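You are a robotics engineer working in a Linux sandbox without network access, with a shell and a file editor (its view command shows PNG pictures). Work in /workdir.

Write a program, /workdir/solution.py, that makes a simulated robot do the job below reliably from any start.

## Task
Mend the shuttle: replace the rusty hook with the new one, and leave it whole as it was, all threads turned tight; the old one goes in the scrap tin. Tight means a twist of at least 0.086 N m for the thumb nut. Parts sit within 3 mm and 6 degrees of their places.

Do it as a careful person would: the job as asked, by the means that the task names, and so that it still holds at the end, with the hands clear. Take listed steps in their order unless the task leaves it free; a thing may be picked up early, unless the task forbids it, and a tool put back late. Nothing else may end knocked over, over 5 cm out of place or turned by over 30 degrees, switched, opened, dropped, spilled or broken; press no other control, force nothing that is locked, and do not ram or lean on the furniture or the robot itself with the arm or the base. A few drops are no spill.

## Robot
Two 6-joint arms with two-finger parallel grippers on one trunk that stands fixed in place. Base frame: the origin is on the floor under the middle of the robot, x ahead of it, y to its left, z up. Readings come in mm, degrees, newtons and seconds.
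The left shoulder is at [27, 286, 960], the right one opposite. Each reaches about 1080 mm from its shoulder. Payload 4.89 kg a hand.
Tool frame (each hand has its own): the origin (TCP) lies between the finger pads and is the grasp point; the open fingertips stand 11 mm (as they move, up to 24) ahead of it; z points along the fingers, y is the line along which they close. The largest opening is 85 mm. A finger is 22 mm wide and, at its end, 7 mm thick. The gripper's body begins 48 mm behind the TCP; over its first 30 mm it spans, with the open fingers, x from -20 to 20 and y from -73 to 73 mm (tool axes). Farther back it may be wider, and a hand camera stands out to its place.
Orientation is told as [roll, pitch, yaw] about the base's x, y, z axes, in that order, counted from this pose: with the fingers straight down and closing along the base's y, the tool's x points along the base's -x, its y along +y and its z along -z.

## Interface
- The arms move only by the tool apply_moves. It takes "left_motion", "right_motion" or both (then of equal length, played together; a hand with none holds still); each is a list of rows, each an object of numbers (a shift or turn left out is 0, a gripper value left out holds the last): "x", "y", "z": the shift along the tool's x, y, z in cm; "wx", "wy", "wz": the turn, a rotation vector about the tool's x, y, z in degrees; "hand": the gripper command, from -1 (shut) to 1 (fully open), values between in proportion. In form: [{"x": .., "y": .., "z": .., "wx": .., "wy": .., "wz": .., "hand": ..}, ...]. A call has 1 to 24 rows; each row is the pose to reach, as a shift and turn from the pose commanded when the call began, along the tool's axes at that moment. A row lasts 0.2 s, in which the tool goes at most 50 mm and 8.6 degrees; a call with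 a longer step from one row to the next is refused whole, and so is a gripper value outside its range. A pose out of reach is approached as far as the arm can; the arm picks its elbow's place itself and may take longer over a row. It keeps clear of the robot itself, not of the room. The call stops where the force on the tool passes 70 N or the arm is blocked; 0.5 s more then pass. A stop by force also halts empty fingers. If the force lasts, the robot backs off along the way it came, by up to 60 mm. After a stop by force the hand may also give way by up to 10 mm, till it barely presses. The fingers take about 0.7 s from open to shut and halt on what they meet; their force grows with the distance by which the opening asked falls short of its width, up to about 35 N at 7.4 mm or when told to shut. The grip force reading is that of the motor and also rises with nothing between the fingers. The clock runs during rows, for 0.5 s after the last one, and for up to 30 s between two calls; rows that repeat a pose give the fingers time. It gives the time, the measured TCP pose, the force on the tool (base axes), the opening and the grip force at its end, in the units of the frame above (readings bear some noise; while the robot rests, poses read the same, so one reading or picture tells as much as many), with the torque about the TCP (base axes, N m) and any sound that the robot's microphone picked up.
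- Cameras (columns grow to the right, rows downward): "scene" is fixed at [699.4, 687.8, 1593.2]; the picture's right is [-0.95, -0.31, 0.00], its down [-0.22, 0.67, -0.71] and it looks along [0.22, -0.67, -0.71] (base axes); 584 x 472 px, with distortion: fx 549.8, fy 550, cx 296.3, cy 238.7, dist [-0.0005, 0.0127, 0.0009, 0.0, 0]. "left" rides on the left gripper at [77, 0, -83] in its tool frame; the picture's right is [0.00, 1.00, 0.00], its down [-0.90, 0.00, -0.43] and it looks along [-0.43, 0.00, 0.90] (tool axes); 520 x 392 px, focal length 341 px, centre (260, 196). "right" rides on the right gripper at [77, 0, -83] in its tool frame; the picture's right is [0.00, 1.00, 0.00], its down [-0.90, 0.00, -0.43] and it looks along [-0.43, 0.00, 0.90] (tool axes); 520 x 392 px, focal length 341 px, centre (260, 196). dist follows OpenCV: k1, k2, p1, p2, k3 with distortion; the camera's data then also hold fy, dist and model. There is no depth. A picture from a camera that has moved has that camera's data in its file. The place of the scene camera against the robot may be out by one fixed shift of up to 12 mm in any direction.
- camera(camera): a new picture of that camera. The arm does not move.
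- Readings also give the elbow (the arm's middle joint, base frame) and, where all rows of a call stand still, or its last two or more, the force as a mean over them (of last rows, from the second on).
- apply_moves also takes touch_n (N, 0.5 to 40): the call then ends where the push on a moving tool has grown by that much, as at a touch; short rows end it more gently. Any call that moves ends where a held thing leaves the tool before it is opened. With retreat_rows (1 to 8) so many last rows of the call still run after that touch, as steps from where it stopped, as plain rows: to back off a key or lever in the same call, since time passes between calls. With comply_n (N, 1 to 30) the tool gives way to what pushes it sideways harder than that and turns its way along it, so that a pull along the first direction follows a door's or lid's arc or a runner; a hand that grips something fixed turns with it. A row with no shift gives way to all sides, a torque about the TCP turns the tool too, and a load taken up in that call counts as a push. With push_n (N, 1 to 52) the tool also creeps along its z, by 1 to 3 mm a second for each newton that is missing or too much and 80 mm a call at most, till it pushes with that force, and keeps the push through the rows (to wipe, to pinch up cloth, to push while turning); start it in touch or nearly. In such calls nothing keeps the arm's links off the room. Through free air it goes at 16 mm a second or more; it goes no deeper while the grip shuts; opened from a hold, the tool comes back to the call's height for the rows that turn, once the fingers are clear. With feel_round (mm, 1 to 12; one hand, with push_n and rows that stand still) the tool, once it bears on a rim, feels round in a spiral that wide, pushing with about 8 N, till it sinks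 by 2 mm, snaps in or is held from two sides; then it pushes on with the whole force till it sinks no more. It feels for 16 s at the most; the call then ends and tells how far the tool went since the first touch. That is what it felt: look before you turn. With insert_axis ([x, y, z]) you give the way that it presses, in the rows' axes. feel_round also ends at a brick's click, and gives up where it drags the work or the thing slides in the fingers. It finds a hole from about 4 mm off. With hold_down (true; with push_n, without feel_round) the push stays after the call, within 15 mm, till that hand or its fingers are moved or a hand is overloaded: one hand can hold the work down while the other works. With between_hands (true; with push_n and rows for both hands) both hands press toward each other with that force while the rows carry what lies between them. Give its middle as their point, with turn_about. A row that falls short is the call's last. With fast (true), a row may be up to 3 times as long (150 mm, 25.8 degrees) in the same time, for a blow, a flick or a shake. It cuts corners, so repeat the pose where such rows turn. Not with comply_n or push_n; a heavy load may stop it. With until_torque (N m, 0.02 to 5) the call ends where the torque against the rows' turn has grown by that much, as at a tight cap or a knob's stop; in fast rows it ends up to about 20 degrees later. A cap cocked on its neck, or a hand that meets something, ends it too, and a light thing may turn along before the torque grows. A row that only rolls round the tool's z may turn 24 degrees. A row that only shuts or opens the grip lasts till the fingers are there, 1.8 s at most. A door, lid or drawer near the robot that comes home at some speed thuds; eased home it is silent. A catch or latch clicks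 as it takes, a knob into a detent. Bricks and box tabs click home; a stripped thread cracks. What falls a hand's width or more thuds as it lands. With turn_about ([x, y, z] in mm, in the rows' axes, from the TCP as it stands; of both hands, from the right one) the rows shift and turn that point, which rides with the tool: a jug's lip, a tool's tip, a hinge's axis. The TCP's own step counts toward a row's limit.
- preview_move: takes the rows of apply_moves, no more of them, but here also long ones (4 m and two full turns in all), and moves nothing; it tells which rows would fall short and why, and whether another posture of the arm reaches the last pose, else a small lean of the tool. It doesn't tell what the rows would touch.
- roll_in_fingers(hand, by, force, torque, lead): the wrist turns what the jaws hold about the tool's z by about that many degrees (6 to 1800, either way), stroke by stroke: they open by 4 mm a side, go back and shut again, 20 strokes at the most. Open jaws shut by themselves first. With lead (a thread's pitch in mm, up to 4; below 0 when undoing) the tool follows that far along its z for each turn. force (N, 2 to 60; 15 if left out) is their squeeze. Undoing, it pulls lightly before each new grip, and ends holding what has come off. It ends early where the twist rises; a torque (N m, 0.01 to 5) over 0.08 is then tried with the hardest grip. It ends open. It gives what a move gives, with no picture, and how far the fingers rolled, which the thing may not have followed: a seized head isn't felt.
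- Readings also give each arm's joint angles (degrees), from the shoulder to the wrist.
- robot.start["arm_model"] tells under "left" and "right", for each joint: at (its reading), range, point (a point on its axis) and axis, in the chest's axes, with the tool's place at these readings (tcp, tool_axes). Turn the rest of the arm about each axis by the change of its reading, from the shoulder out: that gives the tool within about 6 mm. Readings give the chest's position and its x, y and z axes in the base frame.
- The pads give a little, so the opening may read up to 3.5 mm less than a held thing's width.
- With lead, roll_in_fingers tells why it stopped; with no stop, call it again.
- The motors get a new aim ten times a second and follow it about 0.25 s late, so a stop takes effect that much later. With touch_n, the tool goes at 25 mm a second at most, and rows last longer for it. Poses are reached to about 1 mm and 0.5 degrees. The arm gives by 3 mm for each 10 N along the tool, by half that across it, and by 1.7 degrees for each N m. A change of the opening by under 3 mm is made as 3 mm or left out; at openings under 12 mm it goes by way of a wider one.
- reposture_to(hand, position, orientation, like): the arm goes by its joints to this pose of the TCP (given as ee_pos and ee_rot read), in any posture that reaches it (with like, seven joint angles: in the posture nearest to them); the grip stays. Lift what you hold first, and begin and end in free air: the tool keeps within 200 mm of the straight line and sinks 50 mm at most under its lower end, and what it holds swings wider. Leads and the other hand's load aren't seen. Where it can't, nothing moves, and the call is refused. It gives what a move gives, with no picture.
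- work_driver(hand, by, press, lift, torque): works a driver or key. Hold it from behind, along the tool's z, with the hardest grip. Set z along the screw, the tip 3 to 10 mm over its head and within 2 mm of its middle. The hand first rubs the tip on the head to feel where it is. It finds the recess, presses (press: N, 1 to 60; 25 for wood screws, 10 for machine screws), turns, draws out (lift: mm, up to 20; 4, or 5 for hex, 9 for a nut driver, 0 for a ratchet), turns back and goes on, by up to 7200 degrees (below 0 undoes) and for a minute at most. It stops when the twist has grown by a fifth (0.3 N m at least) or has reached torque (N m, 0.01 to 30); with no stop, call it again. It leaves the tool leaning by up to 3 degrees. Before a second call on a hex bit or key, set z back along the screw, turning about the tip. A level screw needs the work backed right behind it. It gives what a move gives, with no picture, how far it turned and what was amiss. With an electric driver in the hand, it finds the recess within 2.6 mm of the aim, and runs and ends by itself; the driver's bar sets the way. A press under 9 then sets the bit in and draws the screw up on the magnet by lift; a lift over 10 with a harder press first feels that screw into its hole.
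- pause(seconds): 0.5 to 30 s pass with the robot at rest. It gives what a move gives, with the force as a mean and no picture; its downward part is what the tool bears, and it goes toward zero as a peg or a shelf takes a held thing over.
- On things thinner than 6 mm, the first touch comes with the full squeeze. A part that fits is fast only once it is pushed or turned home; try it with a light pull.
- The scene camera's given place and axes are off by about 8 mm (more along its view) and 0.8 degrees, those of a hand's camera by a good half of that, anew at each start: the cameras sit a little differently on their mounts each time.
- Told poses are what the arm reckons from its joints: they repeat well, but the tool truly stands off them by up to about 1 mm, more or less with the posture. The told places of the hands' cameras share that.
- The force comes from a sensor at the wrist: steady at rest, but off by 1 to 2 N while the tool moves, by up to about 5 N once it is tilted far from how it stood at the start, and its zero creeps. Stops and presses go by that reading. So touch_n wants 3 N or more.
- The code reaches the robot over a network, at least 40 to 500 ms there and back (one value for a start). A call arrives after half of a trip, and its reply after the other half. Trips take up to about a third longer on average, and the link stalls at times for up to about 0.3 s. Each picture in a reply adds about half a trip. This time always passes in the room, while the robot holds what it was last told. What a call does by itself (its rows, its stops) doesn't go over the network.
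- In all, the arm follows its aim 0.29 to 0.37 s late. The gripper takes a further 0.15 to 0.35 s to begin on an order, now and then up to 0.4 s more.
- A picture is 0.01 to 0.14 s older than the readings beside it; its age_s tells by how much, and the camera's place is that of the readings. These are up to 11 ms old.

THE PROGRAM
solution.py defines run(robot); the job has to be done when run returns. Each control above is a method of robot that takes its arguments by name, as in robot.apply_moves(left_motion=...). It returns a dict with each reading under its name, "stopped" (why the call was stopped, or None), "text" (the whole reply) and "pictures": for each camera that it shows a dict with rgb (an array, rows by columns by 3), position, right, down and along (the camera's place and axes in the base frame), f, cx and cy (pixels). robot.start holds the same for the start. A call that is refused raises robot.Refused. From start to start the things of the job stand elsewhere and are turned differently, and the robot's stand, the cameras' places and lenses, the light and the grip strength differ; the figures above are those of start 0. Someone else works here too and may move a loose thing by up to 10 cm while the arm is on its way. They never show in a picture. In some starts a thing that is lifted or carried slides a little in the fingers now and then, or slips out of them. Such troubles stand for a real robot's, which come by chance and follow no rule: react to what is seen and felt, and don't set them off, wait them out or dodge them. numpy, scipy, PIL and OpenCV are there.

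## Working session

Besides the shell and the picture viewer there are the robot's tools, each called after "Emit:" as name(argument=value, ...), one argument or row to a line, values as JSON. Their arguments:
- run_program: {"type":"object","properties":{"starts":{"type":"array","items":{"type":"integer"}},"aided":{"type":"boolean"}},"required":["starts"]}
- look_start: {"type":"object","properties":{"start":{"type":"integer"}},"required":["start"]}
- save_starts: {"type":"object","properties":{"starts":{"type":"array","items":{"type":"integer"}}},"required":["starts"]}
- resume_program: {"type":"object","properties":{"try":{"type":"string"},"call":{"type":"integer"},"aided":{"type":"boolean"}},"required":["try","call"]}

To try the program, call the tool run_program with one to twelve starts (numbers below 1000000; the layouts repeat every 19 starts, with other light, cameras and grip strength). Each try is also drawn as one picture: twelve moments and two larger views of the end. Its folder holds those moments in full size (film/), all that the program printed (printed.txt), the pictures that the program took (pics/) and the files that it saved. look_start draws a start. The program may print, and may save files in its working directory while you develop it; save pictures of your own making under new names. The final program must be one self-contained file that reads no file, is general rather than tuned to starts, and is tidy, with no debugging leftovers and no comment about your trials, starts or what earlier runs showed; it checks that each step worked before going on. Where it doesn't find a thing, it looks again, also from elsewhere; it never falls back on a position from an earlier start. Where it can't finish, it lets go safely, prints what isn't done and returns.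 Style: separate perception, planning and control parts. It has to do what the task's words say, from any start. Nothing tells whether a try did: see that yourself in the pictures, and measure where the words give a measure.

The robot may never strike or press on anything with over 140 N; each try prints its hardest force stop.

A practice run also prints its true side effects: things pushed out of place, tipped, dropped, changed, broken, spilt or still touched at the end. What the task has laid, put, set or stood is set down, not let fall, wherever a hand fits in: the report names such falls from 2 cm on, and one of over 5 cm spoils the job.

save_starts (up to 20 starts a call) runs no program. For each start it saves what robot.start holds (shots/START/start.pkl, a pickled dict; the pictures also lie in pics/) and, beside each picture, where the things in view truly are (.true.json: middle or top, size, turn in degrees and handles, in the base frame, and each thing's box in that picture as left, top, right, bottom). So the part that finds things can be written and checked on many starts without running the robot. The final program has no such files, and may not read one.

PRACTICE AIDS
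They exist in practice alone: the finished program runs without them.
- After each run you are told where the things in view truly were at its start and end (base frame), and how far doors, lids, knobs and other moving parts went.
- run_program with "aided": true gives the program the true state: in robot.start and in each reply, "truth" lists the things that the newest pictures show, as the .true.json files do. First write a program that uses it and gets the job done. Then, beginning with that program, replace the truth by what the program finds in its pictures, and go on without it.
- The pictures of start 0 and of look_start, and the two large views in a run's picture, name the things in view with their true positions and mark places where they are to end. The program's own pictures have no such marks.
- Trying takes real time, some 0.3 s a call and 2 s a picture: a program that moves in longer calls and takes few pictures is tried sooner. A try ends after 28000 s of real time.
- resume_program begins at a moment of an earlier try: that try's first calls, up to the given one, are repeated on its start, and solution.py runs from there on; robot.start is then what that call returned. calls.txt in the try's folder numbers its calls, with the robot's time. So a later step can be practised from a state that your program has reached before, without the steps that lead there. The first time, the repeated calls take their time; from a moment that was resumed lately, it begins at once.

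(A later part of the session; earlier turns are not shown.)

```bash
cd /workdir; cat src/e_planning.py
```

```text
# =============================================================================
# Planning
# =============================================================================
DOWN = np.diag([-1.0, 1.0, -1.0])   # the tool's axes with the fingers straight down
SIDES = {"right": -1, "left": 1}
FULL_STRETCH = 808.0                # from an arm's second joint to its wrist
WORK_YAW = 90.0                     # against the machine: a finger on either side of its free arm
ROW = -153.0                        # the parts are laid out along this x of the machine's frame
OVERHEAD = 175.0                    # the tool's height over the table at which it clears the machine
LEANS = (0, -8, 8, -15, 15, -22, 22, -30, 30, -38, 38, -46, 46, -54, 54)


def stance(p, yaw, lean=0.0):
    """A tool pose; a lean below 0 points the fingers away from the hand's camera."""
    return Pose(p, turn(y=lean, z=yaw) @ DOWN)


def posture(side, tool):
    """How far an arm stretches for a tool pose, which way it points, and the
    tool's roll, pitch and yaw, with the yaw taken as the wrist gets there."""
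    sign, fingers = SIDES[side], tool.R[:, 2]
    wrist = tool.p - 242 * fingers - (60, 420 * sign, 960)
    heading = np.arctan2(wrist[1], wrist[0]) + sign * np.arcsin(min(134 / np.hypot(*wrist[:2]), 1))
    ahead = np.array([np.cos(heading), np.sin(heading), 0])
    inward = sign * np.cross(ahead, UP)
    link = unit(np.cross(inward, fingers))
    stretch = np.linalg.norm(wrist - 134 * inward - 100 * link * np.sign(link @ ahead))
    angles = Rotation.from_matrix(tool.R @ DOWN).as_euler("xyz", degrees=True)
    angles[2] = np.degrees(heading) + wrap(angles[2] - np.degrees(heading))
    return stretch, np.degrees(heading), angles


def reaches(side, tool):
    stretch, heading, angles = posture(side, tool)
    return stretch < FULL_STRETCH and abs(angles[2] - heading) < 155


def accessible(bench, side, tool):
    """Whether the arm can come down to the pose from over the machine."""
    return reaches(side, tool) and reaches(side, tool.shifted(UP * max(bench.level + OVERHEAD - tool.p[2], 0)))


def between(side, start, goal, mm, degrees):
    """Poses on the straight way to the goal, in steps of at most that size."""
    first, last = posture(side, start)[2], posture(side, goal)[2]
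    count = int(np.ceil(max(np.linalg.norm(goal.p - start.p) / mm, np.abs(last - first).sum() / degrees, 1)))
    return [Pose(start.p + share * (goal.p - start.p), turn(*first + share * (last - first)) @ DOWN)
            for share in np.arange(1, count + 1) / count]


@functools.lru_cache
def hand_points(opening):
    """Points on the hand, in the tool frame."""
    fingers = [solid.surface(step) for solid, step in zip(finger_shape(opening).solids, (5, 8, 12) * 2)]
    return np.vstack(fingers + [solid.surface(16) for solid in HAND_BODY])


def blocked_by(terrain, tool, kind, opening, margin):
    """How far the hand has to rise to open and shut on a part without meeting anything."""
    return max(terrain.overlap(tool(hand_points(opening)), margin),
               terrain.overlap(tool(hand_points(kind.width)), 1.0)) + 0.7


@dataclass
class Grasp:
    side: str
    tool: Pose
    hold: Pose      # the part in the tool frame
    opening: float
    cost: float


def tool_on(kind, yaw, lean):
    """The tool's pose in a part's frame that sets the pads' lower ends round its side."""
    slope, half = np.radians(abs(lean)) + 1e-6, kind.depth / 2
    ahead = np.array([-1.0 if lean > 0 else 1.0, 0, 0])
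    behind = (min(half / np.tan(slope), 22 / np.cos(slope) - half * np.tan(slope)) - half * np.tan(slope)) / 2
    lowest = UP * (kind.height / 2 - kind.depth) - behind * ahead
    tip = stance(lowest + 11 * (np.cos(slope) * ahead + np.sin(slope) * UP), 0, lean)
    return Pose(R=turn(z=yaw)) * tip * Pose((0, 0, -fingertip(kind.width)))


def plan_grasp(bench, part, landing, side_now):
    """The best way to take a part so that it can be put down as the landing asks or,
    failing that, in the row; None if there is none."""
    kind, terrain, pose = part.kind, bench.terrain(part), part.pose
    faces = [pose, pose * Pose(R=turn(y=180))] if kind.reversible else [pose]
    options = []
    for face, yaw, lean, side in itertools.product(faces, kind.flats, LEANS[:1] if part.seated else LEANS, SIDES):
        tool = face * tool_on(kind, yaw, lean)
        slant = 180 - tool.tilt
        if slant < 56 and (side == bench.worker or not part.seated):
            astray = abs(wrap(tool.yaw - bench.machine.yaw - WORK_YAW + 5))
            cost = max(slant, abs(lean)) / 3 + astray / 20 + 3 * (side != bench.worker) + 2 * (side != side_now)
            options += [(cost + 6 * (gap < 10), side, face, tool, kind.width + gap) for gap in (13, 7)]
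    best = None
    for cost, side, face, tool, opening in sorted(options, key=lambda option: option[0]):
        if best and best.cost <= cost:
            break
        if not accessible(bench, side, tool):
            continue
        rise = max(blocked_by(terrain, tool, kind, opening, 3.0), 0)
        if rise > 0.4 * kind.depth:
            continue
        tool = tool.shifted(UP * rise)
        hold = tool.inverse() * face
        cost += 3 * rise + 8 * (blocked_by(terrain, tool, kind, opening, 8.0) > 0.5)
        if not landing(bench, part, side, hold):
            cost += 30 if row_landing(bench, part, side, hold) else np.inf
        if cost < (best.cost if best else np.inf):
            best = Grasp(side, tool, hold, opening, cost)
    return best


def first_landing(bench, part, side, hold, places, room):
    """The tool pose that stands a held part at the first of the places that will do."""
    kind, terrain = part.kind, bench.terrain(part)
    poses = [Pose(UP * kind.height / 2, turn(z=bench.machine.yaw + yaw)) for yaw in span(180, 15)[1:]]
    poses.sort(key=lambda pose: abs(wrap(pose.yaw - bench.machine.yaw)) if kind.symmetry
               else abs(wrap((pose * hold.inverse()).yaw - bench.machine.yaw - WORK_YAW)))
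    for poses in (poses[:1], poses[1:]) if kind.symmetry else (poses,):
        for place, pose in itertools.product(places, poses):
            tool = pose.shifted(place) * hold.inverse()
            if (accessible(bench, side, tool) and terrain.overlap(pose(kind.points) + place, room) < 0.5
                    and blocked_by(terrain, tool, kind, kind.width + 13, 6.0) < 3):
                return tool
    return None


def row_landing(bench, part, side, hold):
    """A free place beside the machine, near the part's own berth."""
    places = grid((ROW, ROW - 35), np.arange(-340, 160, 10), (0,))
    places = places[np.argsort(np.abs(places - (ROW, part.berth, 0)) @ (6, 1, 0))]
    places = [place for place in bench.machine(places) if all(np.linalg.norm(place - p) > 45 for p in bench.unfit)]
    return first_landing(bench, part, side, hold, places, 14.0)


def tin_landing(bench, part, side, hold):
    places = grid(span(10, 10), span(20, 10), (TIN_FLOOR - bench.tin.kind.height / 2,))
    places = places[np.argsort(np.hypot(places[:, 0], places[:, 1]))]
    return first_landing(bench, part, side, hold, bench.tin.pose(places), 5.0)


def seat_landing(bench, part, side, hold):
    """The tool pose that rests a held part on its seat, if the hold allows it."""
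    pose = (bench.machine * part.seat).shifted(UP * part.proud)
    astray = wrap((pose * hold.inverse()).yaw - bench.machine.yaw - WORK_YAW)
    tool = (pose if part.kind.symmetry else pose.turned(-astray)) * hold.inverse()
    upright = tool.tilt > 176 and (abs(astray) < 40 or not part.kind.symmetry)
    return tool if upright and side == bench.worker and reaches(side, tool) else None


def ways(bench, start, goal):
    """Ways from start to goal, as tool poses at the table's height: the straight one, and those
    by way of the row or the free arm's end.  These do their turning away from both ends."""
    back = bench.machine.inverse()
    gates = [(ROW, np.clip(back(pose.p)[1], -330, 130), 0) for pose in (start, goal)] + [(ROW, 130, 0), (0, 115, 0)]
    start, goal = (pose.shifted(UP * (bench.level - pose.p[2])) for pose in (start, goal))
    yield [start, goal]
    for first, second in itertools.product(bench.machine(gates), repeat=2):
        stops = [start, Pose(first, start.R), Pose(second, goal.R), goal]
        yield [start] + [b for a, b in zip(stops, stops[1:-1]) if np.greater(a.gap(b), (15, 25)).any()
                         and np.greater(b.gap(goal), (15, 25)).any()] + [goal]


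def plan_route(bench, side, start, goal, points, loaded):
    """Tool poses that carry the points of the hand and its load over everything to above the goal.
    A load is kept low, and away from the machine's gaps, out of which nothing can be picked."""
    terrain, back = bench.terrain(), bench.machine.inverse()
    clearance, floor = (10, 28) if loaded else (20, 145)

    def cost(way):
        path = np.vstack([np.linspace(a.p, b.p, 4 + int(a.gap(b)[0] / 3)) for a, b in zip(way, way[1:])])
        over = ((back(path)[:, :2] > (-75, -325)) & (back(path)[:, :2] < (215, 62))).all(1)
        gaps = over & (terrain.height(path) < bench.level + 50)
        return len(path) + loaded * (3 * over.sum() + 20 * gaps.sum())

    routes = []
    for way in sorted(ways(bench, start, goal), key=cost):
        route = []
        for a, b in zip(way, way[1:]):
            swept = np.vstack([pose(points) for pose in [a, *between(side, a, b, 14, 8)]])
            height = max(terrain.overlap(swept, 9.0) + clearance, bench.level + floor - swept[:, 2].min())
            route += [a.shifted(UP * height), b.shifted(UP * height)]
        if all(reaches(side, pose) and pose.p[2] < bench.level + OVERHEAD + 60 for pose in route[1:]):
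            return route
        routes.append(route)
    return min(routes, key=lambda route: max(posture(side, pose)[0] for pose in route[1:]))


def viewpoints(bench, point, distances):
    """(side, tool pose) from which a hand's camera looks at the point from several sides."""
    terrain = bench.terrain()
    for distance, yaw in itertools.product(distances, (0, 90, -90, 45, -45)):
        for lean, side in itertools.product((0, -15, -30, -45), sorted(SIDES, key=lambda s: s != bench.worker)):
            tool = stance(point, bench.machine.yaw + yaw, lean) * Pose((0, 0, -distance))
            tool = tool.shifted(UP * max(terrain.overlap(tool(hand_points(85)), 12.0) + 15, 0))
            if tool.p[2] < point[2] + distance + 110 and accessible(bench, side, tool):
                yield side, tool
                break
```

```bash
cd /workdir; cat src/f_control.py
```

```text
# =============================================================================
# Control
# =============================================================================
BRISK, STEADY, GENTLE, FEELING = 200.0, 100.0, 25.0, 10.0   # speeds in mm a second
HOVER = 35.0                # how far over a grasp the hand stops to look
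TIGHT = 0.086               # N m
REST = {side: stance((500, 380 * sign, 1090), 0) for side, sign in SIDES.items()}
LOOKOUTS = [("left", stance((620, 250, 1080), 0)), ("left", stance((700, 150, 1080), 0, -15)),
            ("right", stance((600, -120, 1080), 0)), ("right", stance((640, -300, 1080), 0)),
            ("right", stance((700, 0, 1080), 0, -15)), ("left", stance((560, 400, 1080), 0))]


class Mishap(Exception):
    """A step went wrong, but can be tried again."""


class Failure(Exception):
    """The job can't be finished."""


class Link:
    """The robot, its last readings and what it has heard."""

    def __init__(self, robot):
        self.robot, self.reply, self.heard = robot, robot.start, ""

    def call(self, control, **arguments):
        """Use a control; gives why it stopped early, or an empty text."""
        self.reply = getattr(self.robot, control)(**arguments)
        self.heard += "".join(line for line in self.reply["text"].splitlines() if line.startswith("heard"))
        return self.reply["stopped"] or ""


class Arm:
    """One arm with its gripper and camera."""

    def __init__(self, link, side):
        self.link, self.side, self.mount = link, side, CAMERA_MOUNT

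    def reading(self, name):
        return self.link.reply[f"{self.side}_{name}"]

    @property
    def tool(self):
        return Pose(self.reading("ee_pos"), turn(*self.reading("ee_rot")) @ DOWN)

    @property
    def width(self):
        return self.reading("width")

    def play(self, rows, **options):
        return self.link.call("apply_moves", **{f"{self.side}_motion": rows}, **options)

    def move(self, goal, speed, **options):
        """Go straight to a tool pose; gives why the arm stopped early, if it did."""
        poses = between(self.side, self.tool, goal, 0.2 * speed, np.clip(0.05 * speed, 2, 8))
        for first in range(0, len(poses), 22):
            back, rows = self.tool.inverse(), []
            for pose in poses[first:first + 22]:
                step = back * pose
                values = np.r_[step.p / 10, Rotation.from_matrix(step.R).as_rotvec(degrees=True)]
                rows.append(dict(zip(("x", "y", "z", "wx", "wy", "wz"), values.tolist())))
            stopped = self.play(rows + rows[-1:], **options)
            if stopped or self.tool.gap(pose)[0] > 8:
                return stopped or "it fell short"
        return ""

    def rise(self, height):
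        return self.move(self.tool.shifted(UP * height), STEADY / 2)

    def grip(self, opening):
        self.play([{"hand": min(opening / 42.5 - 1, 1.0)}])

    def push(self, force, rows=10, **options):
        return self.play([{}] * rows, push_n=force, **options)

    def roll(self, **options):
        """Roll what the fingers hold till that stops by itself; gives why it did."""
        for _ in range(6):
            stopped = self.link.call("roll_in_fingers", hand=self.side, force=20, **options)
            if stopped:
                return stopped
        return ""

    def picture(self):
        return self.link.robot.camera(camera=self.side)["pictures"][self.side]

    def look(self):
        return View(self.picture(), self.tool, self.width, self.mount)

    def calibrate(self):
        pictures = []
        for opening in (20, 50, 85):
            self.grip(opening)
            pictures.append((self.picture(), self.width))
        self.mount = calibrate_mount(pictures)


class Handler:
    """Finds parts and moves them about, with one arm at a time."""

    def __init__(self, robot):
        self.link, self.bench = Link(robot), Bench()
        self.arms = {side: Arm(self.link, side) for side in SIDES}
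        self.arm = self.arms["right"]
        self.load, self.hold = None, None   # the part in the fingers and its pose in the tool frame
        self.shuttle_touched = False        # since it was last looked at

    # ---- the empty hand -----------------------------------------------------
    def travel(self, side, goal, opening):
        """Bring an empty hand over everything to a pose, feeling its way down."""
        if side != self.arm.side:
            self.travel(self.arm.side, REST[self.arm.side], 85)
            self.arm = self.arms[side]
        arm = self.arm
        offset = arm.tool.p - goal.p
        if np.hypot(*offset[:2]) > 12 or arm.tool.gap(goal)[1] > 25:
            points = np.vstack([hand_points(round(arm.width)), hand_points(opening)])
            route = plan_route(self.bench, side, arm.tool, goal, points, loaded=False)
            if route[0].p[2] > arm.tool.p[2] + 1:
                arm.move(route[0], STEADY)
            for pose in route[1:]:
                if arm.move(pose.shifted(UP * max(goal.p[2] - pose.p[2], 0)), BRISK).startswith("stopped"):
                    raise Mishap("the hand met something on its way")
        elif offset[2] < 0:
            arm.rise(-offset[2])
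        if abs(arm.width - opening) > 2.5:
            arm.grip(opening)
        if np.greater(arm.tool.gap(goal), 1.5).any() and arm.move(goal, GENTLE, touch_n=6):
            arm.rise(10)
            raise Mishap("the hand met something on its way down")

    def look_from(self, side, tool, opening=85):
        self.travel(side, tool, opening)
        return self.arm.look()

    # ---- looking ------------------------------------------------------------
    def survey(self):
        """Find the machine, the tall things, the tin and the new hook."""
        bench, views = self.bench, []
        for arm in self.arms.values():
            arm.calibrate()
        for part in (*bench.keepers, bench.old_hook):
            bench.place(part, part.seat)
        pose = None
        for side, tool in LOOKOUTS:
            if side != self.arm.side:
                self.arm.move(REST[self.arm.side], BRISK)
                self.arm = self.arms[side]
            self.arm.move(tool, BRISK)
            views.append(self.arm.look())
            pose = find_machine(views[-1], bench.shuttle()) if len(views) >= 3 else None
            if pose:
                break
        if not pose:
            raise Failure("the sewing machine isn't to be seen")
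        bench.move_machine(pose)
        bench.worker = min(SIDES, key=lambda side: posture(side, self.over_shuttle())[0] + 60 * SIDES[side])
        bench.tall = find_tall_things(views, bench)
        self.look_at_shuttle(height_spread=5)
        for part in (bench.tin, bench.new_hook):
            part.last = bench.machine.shifted(bench.machine.R @ (0, 200, 0))
            sightings = filter(None, (discover(view, bench, part) for view in views))
            sighting = max(sightings, key=lambda s: s.evidence, default=None)
            if sighting:
                bench.place(part, sighting.pose)
            else:
                self.search(part)

    def over_shuttle(self, yaw=WORK_YAW):
        return stance(self.bench.machine((0, 0, 162)), self.bench.machine.yaw + yaw)

    def look_at_shuttle(self, yaws=(WORK_YAW,), height_spread=FIXED):
        """Measure where the machine stands, for it slides when pushed; gives the pictures."""
        bench = self.bench
        for side, tool in [*LOOKOUTS[2:5], (None, None)]:
            views = [self.look_from(bench.worker, self.over_shuttle(yaw), 70) for yaw in yaws]
            pose = track_machine(views, bench, height_spread)
            if pose:
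                bench.move_machine(pose)
                self.shuttle_touched = False
                return views
            pose = side and find_machine(self.look_from(side, tool), bench.shuttle())
            if pose:
                bench.move_machine(pose.shifted(UP * (bench.level - pose.p[2])))
        raise Failure("the shuttle isn't to be seen")

    def search(self, part):
        """Look for a part from ever farther off, and check from nearby what seems to be it."""
        bench, ruled_out = self.bench, []
        for side, tool in itertools.chain(viewpoints(bench, part.last.p, (90, 280)), LOOKOUTS):
            sighting = discover(self.look_from(side, tool), bench, part, ruled_out)
            if sighting and sighting.pose.gap(tool)[0] > 150:
                place = sighting.pose.p
                closer = (discover(self.look_from(*viewpoint), bench, part, ruled_out)
                          for viewpoint in itertools.islice(viewpoints(bench, place, (90,)), 2))
                sighting = next(filter(None, closer), None)
                ruled_out.append(place)
            if sighting:
                return bench.place(part, sighting.pose)
        raise Failure(f"the {part.name} isn't to be seen")

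    # ---- taking -------------------------------------------------------------
    def approach(self, part, landing):
        """Come over a part, as it lies now, ready to take it; gives the grasp."""
        bench, looked = self.bench, False
        for _ in range(8):
            for thing in bench.parts:
                if not thing.pose:
                    self.search(thing)
                    looked = False
            grasp = plan_grasp(bench, part, landing, self.arm.side)
            if not grasp:
                raise Failure(f"no hand can get at the {part.name}")
            hover = grasp.tool.shifted(UP * HOVER)
            if looked and grasp.side == self.arm.side and np.less(self.arm.tool.gap(hover), (10, 15)).all():
                self.arm.move(hover, GENTLE)
                return grasp
            view, looked = self.look_from(grasp.side, hover, grasp.opening), True
            if part.seated:
                bench.move_machine(track_machine([view], bench) or bench.machine)
            bench.place(part, confirm(view, bench, part))
        raise Mishap("it doesn't stay where it was seen")

    def take(self, part, grasp):
        arm = self.arm
        self.shuttle_touched |= part.seated
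        arm.move(grasp.tool, 0.8 * GENTLE, touch_n=5)
        if arm.tool.gap(grasp.tool)[0] > 3:
            self.bench.place(part, None)
            raise Mishap("the fingers met something")
        place = (arm.tool.inverse() * grasp.tool)(grasp.hold.p)
        if part.seated and part.fastening == "thread":
            if "come off" not in arm.roll(by=-1800, lead=-0.8):
                raise Mishap("it hasn't come off its thread")
        else:
            arm.grip(0)
        self.load, self.hold = part, Pose(place * (1, 0, 1), grasp.hold.R)
        self.bench.place(part, None)
        self.check_grip()

    def check_grip(self):
        part = self.load
        part.last = self.arm.tool * self.hold
        if not -2.5 < self.arm.width - part.kind.width < 3.5:
            self.load = None
            self.link.call("pause", seconds=1.5)
            raise Mishap("it isn't between the fingers")

    # ---- the loaded hand ----------------------------------------------------
    def carry(self, landing):
        """Bring the load over its landing, and see how it sits in the fingers by then."""
        arm, part = self.arm, self.load
        points = np.vstack([hand_points(part.kind.width), self.hold(part.kind.points)])
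        route = plan_route(self.bench, arm.side, arm.tool, self.aim(landing), points, loaded=True)
        if route[0].p[2] > arm.tool.p[2] + 1:
            self.lift(route[0])
        for pose in route[1:]:
            if np.greater(arm.tool.gap(pose), 1.5).any():
                stopped = arm.move(pose, STEADY)
                self.check_grip()
                if stopped:
                    raise Mishap("the hand met something on its way")
        view = arm.look()
        hold = measure_hold(view, self.bench, part, self.hold)
        self.hold = hold or self.hold
        return view, hold is not None

    def lift(self, goal):
        """Draw the load straight up; if it catches, give way to the side."""
        arm, part = self.arm, self.load
        for options in ({"touch_n": 40 if part.fastening == "snap" else 15}, {"touch_n": 30, "comply_n": 3}):
            arm.move(goal, 0.8 * GENTLE, **options)
            self.check_grip()
            if arm.tool.p[2] > goal.p[2] - 3:
                return
        self.let_go(None)
        raise Mishap("it is stuck")

    def aim(self, landing):
        tool = landing(self.bench, self.load, self.arm.side, self.hold)
        if not tool:
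            raise Mishap("it can't be put down from this hold")
        return tool

    def let_go(self, pose):
        self.arm.grip(self.load.kind.width + 12)
        self.bench.place(self.load, pose)
        self.load = None

    def set_down(self, landing):
        """Stand the load in the row or in the tin."""
        arm, bench, part = self.arm, self.bench, self.load
        view, _ = self.carry(landing)
        if landing is tin_landing:
            bench.place(bench.tin, confirm(view, bench, bench.tin, reach=20))
            if not bench.tin.pose:
                raise Mishap("the tin isn't where it was")
        tool = self.aim(landing)
        if np.hypot(*(tool.p - arm.tool.p)[:2]) > 4 or arm.tool.gap(tool)[1] > 8:
            self.carry(landing)
            tool = self.aim(landing)
        touched = arm.move(tool.shifted(-6 * UP), FEELING, touch_n=4)
        self.check_grip()
        if arm.tool.p[2] > tool.p[2] + 3:
            arm.push(8)
        if not touched or arm.tool.p[2] > tool.p[2] + 6:
            bench.unfit.append(tool(self.hold.p))
            raise Mishap("the place isn't free")
        self.let_go(tool * self.hold)
        arm.rise(HOVER)
        bench.place(part, confirm(arm.look(), bench, part))
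        if not part.pose:
            raise Mishap("it doesn't stand where it was put")

    def transfer(self, part, landing, put):
        """Take a part and put it in its next place, mending whatever goes wrong on the way.
        Where no one hold serves for both, the part is stood in the row and taken anew."""
        for _ in range(8):
            try:
                if self.load:
                    self.set_down(row_landing)
                    if landing is row_landing:
                        return
                if self.shuttle_touched and (landing is seat_landing or not part.seated):
                    self.look_at_shuttle()
                self.take(part, self.approach(part, landing))
                if landing(self.bench, part, self.arm.side, self.hold):
                    return put(landing)
            except Mishap as mishap:
                print(f"{part.name}: {mishap}")
                if not self.load and self.arm.width > 5:
                    self.arm.grip(self.arm.width + 8)
        raise Failure(f"the {part.name} couldn't be put in its place")


class Mender(Handler):
    """Takes the shuttle apart and builds it up again."""

    def fit(self, landing):
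        """Put the load in its seat and fasten it."""
        arm, bench, part = self.arm, self.bench, self.load
        for _ in range(2):
            if not self.carry(landing)[1]:
                raise Mishap("it sits askew in the fingers")
            tool = self.aim(landing)
            entry = bench.terrain().overlap((tool * self.hold)(part.kind.points), 2.0)
            arm.move(tool.shifted(UP * (entry + 2.5)), GENTLE, touch_n=5)
            self.check_grip()
            self.shuttle_touched, self.link.heard = True, ""
            if self.sink(tool):
                break
        else:
            raise Mishap("it doesn't go into its seat")
        resting = tool * self.hold
        if part.fastening == "thread":
            self.screw_on()
        else:
            self.let_go(resting)
        if part.fastening == "snap":
            self.press_home(part)
        bench.place(part, resting.shifted(-UP * part.proud))
        view, = self.look_at_shuttle()
        bench.place(part, confirm(view, bench, part))
        if not part.seated:
            raise Mishap("it isn't in its seat")

    def sink(self, tool):
        """Push the load down to that tool pose, feeling round for the way in if it stands on a rim."""
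        arm = self.arm
        snug = 1.2 if self.load.fastening == "thread" else 2.2

        def settle():
            for _ in range(5):
                before = arm.tool.p[2]
                arm.push(5, rows=14, comply_n=2)
                self.check_grip()
                if before - arm.tool.p[2] < 1 or arm.tool.p[2] < tool.p[2] + 0.7:
                    break
            return arm.tool.p[2] - tool.p[2]

        gap = settle()
        if gap < snug:
            return gap > -3.5
        held = "held from two sides" in arm.push(8, rows=2, feel_round=3)
        self.check_grip()
        return held and settle() < 3.2

    def screw_on(self):
        """Run the held nut down its stud and turn it tight."""
        arm, part = self.arm, self.load
        start, part.last, self.load = arm.tool.p[2], arm.tool * self.hold, None
        for _ in range(3):
            if "twist" not in arm.roll(by=1800, lead=0.8, torque=0.12):
                break
            if self.turn_tight() > 1.6 * TIGHT and start - arm.tool.p[2] > part.proud / 2:
                return
        raise Mishap("it doesn't turn tight")

    def turn_tight(self):
        """Turn the nut between the open fingers with the hardest grip; gives the greatest twist."""
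        arm = self.arm
        opening = arm.width
        arm.move(stance(arm.tool.p, self.bench.machine.yaw + WORK_YAW), BRISK)
        arm.grip(0)
        zero, greatest = arm.reading("wrist_torque")[2], 0.0
        for _ in range(22):
            arm.play([{"wz": 4.0}])
            greatest = max(greatest, arm.reading("wrist_torque")[2] - zero)
            if greatest > 2 * TIGHT:
                break
        arm.grip(opening + 2)
        return greatest

    def press_home(self, part):
        """Press on a part's top with shut fingers till it is heard to snap in."""
        arm = self.arm
        top = stance(part.pose.p + UP * (part.kind.height / 2 + fingertip(0)), self.bench.machine.yaw + WORK_YAW)
        arm.move(top.shifted(12 * UP), STEADY / 2)
        arm.grip(0)
        arm.move(top.shifted(-5 * UP), FEELING, touch_n=4)
        for force in (14, 21, 28, 34, 40):
            if "snap" not in self.link.heard:
                arm.push(force, rows=8)
        arm.grip(12)
        arm.rise(12)
        if "snap" not in self.link.heard:
            raise Mishap("it doesn't snap in")

    def steps(self):
        """The job, as (what is to be done, the call that does it)."""
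        bench = self.bench

        def move(part, landing, put):
            return functools.partial(self.transfer, part, landing, put)

        yield "look over the table", self.survey
        for part in bench.keepers:
            yield f"take off the {part.name}", move(part, row_landing, self.set_down)
            if part is bench.cover:
                yield "measure the open shuttle", lambda: self.look_at_shuttle((0, WORK_YAW), height_spread=2)
        yield "put the rusty hook in the tin", move(bench.old_hook, tin_landing, self.set_down)
        yield "look at the new hook", lambda: self.search(bench.new_hook)
        for part in (bench.new_hook, *reversed(bench.keepers)):
            yield f"fit the {part.name}", move(part, seat_landing, self.fit)

    def stand_clear(self):
        """Set down whatever is still held, and take the hand away."""
        for _ in range(3):
            with contextlib.suppress(Mishap):
                if self.load:
                    self.set_down(row_landing)
        if self.load:
            self.arm.move(self.arm.tool.shifted(-200 * UP), FEELING, touch_n=4)
            self.let_go(None)
        with contextlib.suppress(Mishap):
            self.travel(self.arm.side, REST[self.arm.side], 85)


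def run(robot):
    mender = Mender(robot)
    steps = list(mender.steps())
    try:
        while steps:
            steps[0][1]()
            steps.pop(0)
        print("The shuttle is mended, and the rusty hook is in the tin.")
    except (Mishap, Failure, robot.Refused) as trouble:
        print(f"Stopped: {trouble}. Not done: {', '.join(name for name, _ in steps)}.")
    mender.stand_clear()
```

```bash
cd /workdir; cat dev/wrap.py dev/lib.py dev/build.sh dev/t_plan.py dev/ctx.sh dev/show.sh
```

```text
# ---- development wrapper ----
import pickle as _pk, time as _time, traceback as _tb
_f=open('log.txt','w'); np.set_printoptions(suppress=True,precision=1)
def _log(*a): print(*a,file=_f,flush=True)
_st={'n':0,'truth':[],'calls':0,'job':None}
def _ps(p): return 'None' if p is None else '%s y%.1f t%.0f'%(np.round(p.p,1),p.yaw,p.tilt)
_call=Link.call
def _call2(s,control,**k):
    r=_call(s,control,**k); _st['calls']+=1
    side=k.get('hand') or ('left' if 'left_motion' in k else 'right'); R=s.reply
    ex=[l[:100] for l in R['text'].split('\n') if not l.startswith(('time_s','left_','right_','chest','left joints','right joints','stops so far')) and 'changed by as much' not in l]
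    opt={a:b for a,b in k.items() if 'motion' not in a and a!='hand'}
    _log('      c%d %.0f %s %s %s w%.1f F%s T%.2f'%(_st['calls'],R['time_s'],side[0],R[side+'_ee_pos'],R[side+'_ee_rot'],R[side+'_width'],R[side+'_ft_force'],R[side+'_wrist_torque'][2]),opt or '',ex or '')
    return r
Link.call=_call2
def _picture(s):
    r=s.link.robot.camera(camera=s.side); _st['calls']+=1; _st['n']+=1; pic=dict(r['pictures'][s.side]); rgb=pic.pop('rgb')
    _st['truth']=r.get('truth',[]); j=_st['job']; b=j.bench
    st=dict(machine=(b.machine.p,b.machine.R),parts={p.name:(p.pose and (p.pose.p,p.pose.R),p.last and (p.last.p,p.last.R),p.seated) for p in b.parts},tall=[t.outline for t in b.tall],
            load=j.load and j.load.name,hold=j.hold and (j.hold.p,j.hold.R),mount=(s.mount.p,s.mount.R),worker=b.worker)
    import sys; fr=sys._getframe(1); names=[]
    while fr:
        if fr.f_code.co_name in('calibrate','survey','look_at_shuttle','search','approach','carry','set_down','fit','align_beak'): names.append(fr.f_code.co_name)
        fr=fr.f_back
    tag={'calibrate':'cal'}.get(names[0],names[0]) if names else 'x'
    _pk.dump(dict(pic=pic,side=s.side,p=s.tool.p,rpy=s.reading('ee_rot'),w=s.width,truth=_st['truth'],tag=tag,t=s.link.reply['time_s'],state=st),open('v%03d_%s.pkl'%(_st['n'],tag),'wb'))
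    cv2.imwrite('v%03d_%s.png'%(_st['n'],tag),rgb[...,::-1]); _log('    v%03d %s c%d'%(_st['n'],tag,_st['calls']))
    return r['pictures'][s.side]
Arm.picture=_picture
def _true(part,near):
    c=[t for t in _st['truth'] if (part.name.split()[-1] in t['name'] if 'hook' not in part.name else t['name']==part.name) and ('case' in t['name'])==('case' in part.name) and 'centre' in t]
    if not c: return ''
    t=min(c,key=lambda t:np.linalg.norm(np.array(t['centre'])-near)); return '| true %s y%.0f t%s'%(t['centre'],wrap(t['yaw']+90),t.get('tilt'))
def _trace(name,fmt):
    f=globals()[name]
    def g(*a,**k):
        t=_time.process_time(); r=f(*a,**k); _log('   ',name,fmt(r,*a),'(%.1fs)'%(_time.process_time()-t)); return r
    globals()[name]=g
_trace('confirm',lambda r,v,b,p,*a:'%s %s sc %s %s'%(p.name,_ps(r),r and '%.2f'%rate([v],p.kind.shape,r,b.things(p)).score,_true(p,p.pose.p)))
_trace('discover',lambda r,v,b,p,*a:'%s %s %s %s'%(p.name,_ps(r and r.pose),r and '%.2f'%r.score,_true(p,p.last.p)))
_trace('measure_hold',lambda r,v,b,p,h:'%s %s -> %s world %s %s'%(p.name,np.round(h.p,1),r and np.round(r.p,1),_ps(r and v.tool*r),_true(p,v.tool.p)))
_trace('track_machine',lambda r,*a:_ps(r)+str([(t['centre'],t['yaw']) for t in _st['truth'] if 'machine' in t['name']]))
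_trace('find_machine',lambda r,*a:_ps(r))
_trace('plan_grasp',lambda r,b,p,*a:'%s %s'%(p.name,r and (r.side,np.round(r.tool.p,1),np.round(posture(r.side,r.tool)[2]),r.opening,round(r.cost,1))))
_transfer=Handler.transfer
def _transfer2(s,part,landing,put): _log('== %s %s'%(part.name,landing.__name__)); return _transfer(s,part,landing,put)
Handler.transfer=_transfer2
_init=Handler.__init__
def _init2(s,robot): _init(s,robot); _st['job']=s
Handler.__init__=_init2
for _c in (Mishap,Failure):
    def _mk(c):
        def i(s,*a): Exception.__init__(s,*a); _log('!! %s %s'%(c.__name__,a))
        c.__init__=i
    _mk(_c)
_sink=Mender.sink
def _sink2(s,tool): _log('    sink to',_ps(tool)); r=_sink(s,tool); _log('    sunk',r,np.round(s.arm.tool.p-tool.p,1)); return r
Mender.sink=_sink2
_run=run
def run(robot):
    try: _run(robot)
    except Exception: _log(_tb.format_exc()); raise
    _log('END')
import sys,glob,os; sys.path.insert(0,'/workdir/dev')
from ds import load,views as dsviews,tile,save
import pickle
for _f in sorted(glob.glob('/workdir/src/[a-z]_*.py')): exec(compile(open(_f).read(),_f,'exec'))
np.set_printoptions(suppress=True,precision=2,linewidth=170)
R0=np.diag([-1.,1,-1])
def pic(d): return dict(d['pic'],rgb=d['rgb'])
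def toolpose(d): return Pose(d['p'],turn(*d['rpy'])@R0)
_m={}
def mount(run,side):
    f='/workdir/runs/%s/mount_%s.pkl'%(run,side)
    if (run,side) not in _m:
        if os.path.exists(f): _m[run,side]=Pose(*pickle.load(open(f,'rb')))
        else:
            ds=[d for d in map(load,sorted(glob.glob('/workdir/runs/%s/v*_cal.pkl'%run))) if d['side']==side]
            m=_m[run,side]=calibrate_mount([(pic(d),d['w']) for d in ds]); pickle.dump((m.p,m.R),open(f,'wb'))
    return _m[run,side]
def view(d,m=None): return View(pic(d),toolpose(d),d['w'],m or mount(d['file'].split('/')[3],d['side']))
def get(run,pat): return [load(f) for f in sorted(glob.glob('/workdir/runs/%s/v*_%s.pkl'%(run,pat)))]
RUNS=[r.split('/')[-1] for r in sorted(glob.glob('/workdir/runs/01[45]_start*'))]
def tpose(t): return Pose(t['centre'],turn(z=t['yaw']+90))
def truth(d,name,near=None):
    c=[t for t in d['truth'] if name in t['name'] and 'centre' in t]; near=d['p'] if near is None else near
    return min(c,key=lambda t:np.linalg.norm(np.array(t['centre'][:2])-near[:2])) if c else None
def overlay(d,v,items,scale=3,box=None):
    box=box or (0,0,520,392); im=cv2.resize(d['rgb'][box[1]:box[3],box[0]:box[2]],None,fx=scale,fy=scale,interpolation=cv2.INTER_CUBIC)
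    for k,(sh,po) in enumerate(items):
        pc=v.outline(sh,po,[it for j,it in enumerate(items) if j!=k],4)[0]
        for p in v.project(po(pc[:,0])):
            p=(p-box[:2]+0.5)*scale-0.5; cv2.circle(im,(int(p[0]*16),int(p[1]*16)),18,(0,255,0),-1,cv2.LINE_AA,4)
    return im
def around_px(v,p,h):
    u=v.project(np.array(p,float)).astype(int); u=np.clip(u,h,[520-h,392-h]); return (u[0]-h,u[1]-h,u[0]+h,u[1]+h)
def dm(m):
    return np.r_[m.p-CAMERA_MOUNT.p,Rotation.from_matrix(m.R@CAMERA_MOUNT.R.T).as_rotvec(degrees=True)]
K={'nut':(nut_kind(),'thumb nut'),'bobbin':(bobbin_kind(),'wound bobbin'),'case':(case_kind(),'bobbin case'),'new':(hook_kind('steel'),'new hook'),'old':(hook_kind('rust'),'rusty hook'),'ring':(ring_kind(),'race ring'),'cover':(cover_kind(),'shuttle cover')}
def per_edge(v,sh,po,others=(),reach=2.5):
    out={}
    items=[('c',c) for c in sh.circles]+[('r',r) for r in sh.rods]
    for k,(t,e) in enumerate(items):
        s=Shape(sh.skin); s.solids=sh.solids; s.circles=[e] if t=='c' else []; s.rods=[e] if t=='r' else []
        eye=po.inverse()(v.camera.p); pc=s.edges(eye,3*v.mm_per_pixel(po.p)); pc=pc[v.shows(po(pc[:,0]),others)]
        if len(pc)<3: continue
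        px,n=v.trace(po(pc)); q,st=v.snap(px,n,reach)
        if t=='c':
            c=np.array([0,e[2],e[1]]); d=unit(pc[:,0]-c); dr=((v.project(po(pc[:,0]+d*0.1))-px)*n).sum(1)/0.1; dz=((v.project(po(pc[:,0]+UP*0.1))-px)*n).sum(1)/0.1
            out['c r%.1f z%.1f y%.0f'%e]=np.c_[dr,dz,((q-px)*n).sum(1),st]
        else:
            d=pc[:,0]-(e[0]+e[1])/2 if e[2] and abs(e[0][0])+abs(e[1][0])==0 else pc[:,0].copy(); w=unit(e[1]-e[0]); d=d-np.outer(d@w,w); d[:,2]=0; d=unit(d)
            dr=((v.project(po(pc[:,0]+d*0.1))-px)*n).sum(1)/0.1; dz=((v.project(po(pc[:,0]+UP*0.1))-px)*n).sum(1)/0.1
            out['l %s %s'%(e[0],e[1])]=np.c_[dr,dz,((q-px)*n).sum(1),st]
    return out
def report(acc):
    for k,a in acc.items():
        a=np.concatenate(a); w=np.clip(a[:,3]/10,0,1); x=np.zeros(2)
        for _ in range(8):
            W=w/(1+((a[:,2]-a[:,:2]@x)/0.5)**2); x=np.linalg.solve(a[:,:2].T@(a[:,:2]*W[:,None])+np.diag([1,len(a)*0.02]),a[:,:2].T@(W*a[:,2]))
        print('    ',k,'n',len(a),'dr,dz',x,'str %.0f'%np.median(a[:,3]),'mad %.2f'%np.median(abs(a[:,2]-a[:,:2]@x)))
def bench_from(d,S=None):
    """bench from the truth in a dumped view"""
    b=Bench(); T=d['truth']
    m=[t for t in T if 'machine' in t['name']]
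    b.machine=Pose(np.array(m[0]['centre'])-[69,-140,67],turn(z=m[0]['yaw']+90)) if m else Pose(S)
    nuts=list(b.nuts)
    for t in T:
        n=t['name']
        p={'shuttle cover':b.cover,'bobbin case':b.case,'wound bobbin':b.bobbin,'race ring':b.ring,'rusty hook':b.old_hook,'new hook':b.new_hook}.get(n)
        if n=='thumb nut': p=nuts.pop() if t['centre'][1]>b.machine.p[1] and len(nuts)>1 else nuts.pop(0)
        if n=='scrap tin': b.tin.pose=Pose(np.array(t['top'])+[0,0,7] if 'top' in t else t['centre'],turn(z=t['yaw']+90))
        if p:
            po=Pose(t['centre'],turn(x=180 if t['tilt']>170 else 0,z=t['yaw']+90))
            if p in (b.old_hook,b.new_hook): po.p[2]+=0.5
            b.place(p,po)
    return b
def runS(run): return np.array(truth(get(run,'surveyR')[0],'cover')['centre'])-[0,0,110]
def part_of(b,kind,near):
    c={'cover':[b.cover],'case':[b.case],'bobbin':[b.bobbin],'ring':[b.ring],'old':[b.old_hook],'new':[b.new_hook],'nut':b.nuts}[kind]
    c=[p for p in c if p.pose]
    return min(c,key=lambda p:np.linalg.norm(p.pose.p[:2]-near[:2])) if c else None
def dump(run,n): return load(glob.glob('/workdir/runs/%s/v%03d_*.pkl'%(run,n))[0])
def state(d):
    """bench and view as the program had them"""
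    s=d['state']; b=Bench(); b.machine=Pose(*s['machine']); b.worker=s['worker']
    for p in b.parts:
        po,la,se=s['parts'][p.name]; p.pose=po and Pose(*po); p.last=la and Pose(*la); p.seated=se
    b.tall=[Prism(o,740,1010) for o in s['tall']]
    return b,view(d,Pose(*s['mount']))
def byname(b,n): return [p for p in b.parts if p.name==n][0]
#!/bin/bash
# build.sh [extra dev files...] ; with "clean" builds the final program
cd /workdir
if [ "$1" = clean ]; then cat src/[a-z]_*.py > solution.py; else cat src/[a-z]_*.py dev/wrap.py "$@" > solution.py; fi
python -m py_compile solution.py && wc -l solution.py
exec(open('/workdir/dev/lib.py').read())
import json,time
def layout(n):
    T=json.load(open('/workdir/shots/%d/pics/000_scene.true.json'%n))['things']
    for c in ('left','right'):
        T+= [t for t in json.load(open('/workdir/shots/%d/pics/000_%s.true.json'%(n,c)))['things'] if t['name'] not in [u['name'] for u in T]]
    c=[t for t in T if 'cover' in t['name']]; b=bench_from(dict(truth=[t for t in T if 'cover' not in t['name']]),np.array(c[0]['centre'])-[0,0,110] if c else None)
    for p in (*b.keepers,b.old_hook): b.place(p,b.machine*p.seat)
    b.worker=min(SIDES,key=lambda s:posture(s,stance(b.machine((0,0,162)),b.machine.yaw+90))[0]+60*SIDES[s])
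    return b
if __name__=='__main__':
  for n in map(int,sys.argv[1:]):
    b=layout(n); print('layout',n,b.machine.p,b.worker,'hook',b.new_hook.pose and b.new_hook.pose.p,'tin',b.tin.pose and b.tin.pose.p)
    side='right'; at=REST[side]
    seq=[(p,row_landing) for p in b.keepers]+[(b.old_hook,tin_landing)]+[(p,seat_landing) for p in (b.new_hook,*reversed(b.keepers))]
    for p,l in seq:
        for _ in range(3):
            t=time.process_time(); g=plan_grasp(b,p,l,side); t1=time.process_time()-t
            if not g: print('   NO GRASP',p.name); break
            if g.side!=side: at=REST[g.side]
            side=g.side
            t=time.process_time(); r0=plan_route(b,side,at,g.tool.shifted(UP*35),hand_points(g.opening),False); t2=time.process_time()-t
            b.place(p,None); ll=l if l(b,p,side,g.hold) else row_landing
            t=time.process_time(); tool=ll(b,p,side,g.hold)
            r=plan_route(b,side,g.tool,tool,np.vstack([hand_points(p.kind.width),g.hold(p.kind.points)]),True); t3=time.process_time()-t
            b.place(p,tool*g.hold if ll is not seat_landing else b.machine*p.seat); at=tool.shifted(UP*35)
            print('  %-16s %-5s %s rpy %s c%.0f -> %s %s y%.0f | legs %d z %s, %d z %s | %.1f %.1f %.1f'%(p.name,side,g.tool.p.round(),posture(side,g.tool)[2].round(),g.cost,ll.__name__[:4],(tool.p-b.machine.p).round(),tool.yaw,len(r0)//2,[round(q.p[2]-740) for q in r0[::2]],len(r)//2,[round(q.p[2]-740) for q in r[::2]],t1,t2,t3))
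            if ll is l: break
#!/bin/bash
# ctx.sh run [before] [after] : context around mishaps
grep -n -B${2:-12} -A${3:-8} '^!!' /workdir/runs/$1/log.txt | sed -e 's/np.float64//g' -e 's/array//g' -e 's/  */ /g' -e 's/stopped in row [0-9]* ([a-z]* hand): /STOP /' | cut -c1-210
#!/bin/bash
# show.sh run from to
sed -n "$2,$3p" /workdir/runs/$1/log.txt | sed -e 's/np.float64//g' -e 's/array//g' -e 's/  */ /g' -e 's/stopped in row [0-9]* ([a-z]* hand): /STOP /' -e "s/'//g" -e 's/, /,/g' | cut -c1-${4:-200}
```

```bash
cd /workdir; cp -r src src_v1; grep -h -m3 -i "rolled" runs/018_start0/log.txt | cut -c1-420; grep -h -i "rolled" runs/018_start*/log.txt | grep -o "'by': [-0-9]*\|rolled: [-0-9]*\|'stopped[^']*'" | paste -sd' ' | cut -c1-3000; grep -h -B1 -A2 "left the\|leaves\|no longer" runs/018_start7/log.txt | cut -c1-330 | head -12; cat dev/t_find.py
```

```text
      c82 205 r [844.6, -88.4, 876.3] [-0.2, -1.0, 167.5] w25.5 F[0.1, 0.4, -0.7] T-0.02 {'force': 20, 'by': -1800, 'lead': -0.8} ['fingers rolled: -820.0', 'strokes: 6']
      c83 268 r [845.6, -88.5, 878.3] [0.5, -1.2, 167.3] w25.5 F[0.4, 0.6, -0.1] T-0.01 {'force': 20, 'by': -1800, 'lead': -0.8} ['fingers rolled: -720.0', 'strokes: 5']
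      c84 329 r [845.6, -88.6, 884.4] [0.7, -1.3, 167.2] w16.8 F[-0.1, 0.6, -0.1] T-0.03 {'force': 20, 'by': -1800, 'lead': -0.8} ['fingers rolled: -720.0', 'strokes: 5', 'stopped: it has come off its thread and is still held']
'by': -1800 rolled: -820 'by': -1800 rolled: -720 'by': -1800 rolled: -720 'stopped: it has come off its thread and is still held' 'by': -1800 rolled: -820 'by': -1800 rolled: -720 'by': -1800 rolled: -720 'stopped: it has come off its thread and is still held' 'by': 1800 rolled: 1120 'by': 1800 rolled: 900 'by': 1800 rolled: 139 'stopped: the twist at the wrist rose to the torque asked for' 'by': 1800 rolled: 1130 'by': 1800 rolled: 900 'by': 1800 rolled: 139 'stopped: the twist at the wrist rose to the torque asked for' 'by': -1800 rolled: -820 'by': -1800 rolled: -900 'by': -1800 rolled: -540 'stopped: it has come off its thread and is still held' 'by': -1800 rolled: -830 'by': -1800 rolled: -720 'by': -1800 rolled: -720 'stopped: it has come off its thread and is still held' 'by': -1800 rolled: -810 'by': -1800 rolled: -900 'by': -1800 rolled: -540 'stopped: it has come off its thread and is still held' 'by': -1800 rolled: -820 'by': -1800 rolled: -900 'by': -1800 rolled: -540 'stopped: it has come off its thread and is still held' 'by': 1800 rolled: 1130 'by': 1800 rolled: 900 'by': 1800 rolled: 144 'stopped: the twist at the wrist rose to the torque asked for' 'by': 1800 rolled: 1130 'by': 1800 rolled: 900 'by': 1800 rolled: 143 'stopped: the twist at the wrist rose to the torque asked for' 'by': -1800 rolled: -810 'by': -1800 rolled: -720 'by': -1800 rolled: -720 'stopped: it has come off its thread and is still held' 'by': -1800 rolled: -820 'by': -1800 rolled: -720 'by': -1800 rolled: -720 'stopped: it has come off its thread and is still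 held' 'by': 1800 rolled: 1130 'by': 1800 rolled: 900 'by': 1800 rolled: 132 'stopped: the twist at the wrist rose to the torque asked for' 'by': 1800 rolled: 0 'stopped: the twist at the wrist rose to the torque asked for' 'by': 1800 rolled: 0 'stopped: the twist at the wrist rose to the torque asked for' 'by': -1800 rolled: -791 'by': -1800 rolled: -720 'by': -1800 rolled: -720 'stopped: it has come off its thread and is still held' 'by': 1800 rolled: 1130 'by': 1800 rolled: 900 'by': 1800 rolled: 140 'stopped: the twist at the wrist rose to the torque asked for' 'by': 1800 rolled: 1130 'by': 1800 rolled: 900 'by': 1800 rolled: 145 'stopped: the twist at the wrist rose to the torque asked for' 'by': -1800 rolled: -810 'by': -1800 rolled: -720 'by': -1800 rolled: -720 'stopped: it has come off its thread and is still held' 'by': -1800 rolled: -820 'by': -1800 rolled: -720 'by': -1800 rolled: -720 'stopped: it has come off its thread and is still held' 'by': -1800 rolled: -820 'by': -1800 rolled: -900 'by': -1800 rolled: -540 'stopped: it has come off its thread and is still held' 'by': -1800 rolled: -820 'by': -1800 rolled: -900 'by': -1800 rolled: -540 'stopped: it has come off its thread and is still held'
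      c57 103 r [491.5, 30.2, 794.3] [-0.2, 0.0, 74.7] w24.1 F[0.4, -0.6, 0.7] T0.00  
      c58 106 r [492.2, -92.0, 794.4] [-0.1, -0.2, 74.7] w0.0 F[1.0, 0.0, 0.8] T-0.01  ['stopped in row 7 (right hand): the held thing left the tool; the commanded pose is now the measured ']
      c59 108 r [492.2, -92.0, 794.4] [-0.2, -0.1, 74.7] w0.0 F[0.7, 0.6, 0.3] T-0.01 {'seconds': 1.5} 
!! Mishap ("it isn't between the fingers",)
--
      c129 605 r [644.3, -62.2, 890.9] [0.0, 0.3, 167.1] w16.5 F[0.6, 0.0, -0.1] T0.00 {'touch_n': 15} 
      c130 607 r [644.7, 14.9, 890.8] [0.0, 0.3, 167.1] w0.0 F[0.8, 0.2, 0.6] T0.00  ['heard: thud', 'stopped in row 5 (right hand): the held thing left the tool; the commanded pose is now the measured ']
      c131 609 r [644.8, 14.8, 890.8] [0.0, 0.3, 167.1] w0.0 F[0.7, 0.2, 0.6] T0.00 {'seconds': 1.5} 
!! Mishap ("it isn't between the fingers",)
exec(open('/workdir/dev/lib.py').read())
import time
for run in RUNS:
    b=Bench()
    for p in (*b.keepers,b.old_hook): b.place(p,p.seat)
    d=get(run,'surveyR')[0]; v=view(d); t=time.process_time(); m=find_machine(v,b.shuttle()); S=runS(run)
    print(run,d['p'],m and (m.p-S,round(m.yaw,1)),'%.1fs'%(time.process_time()-t),end=' ')
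    b.move_machine(m)
    d=get(run,'hover_cover')[0]; m=track_machine([view(d)],b,5); print(m and (m.p-S,round(m.yaw,2)))
```

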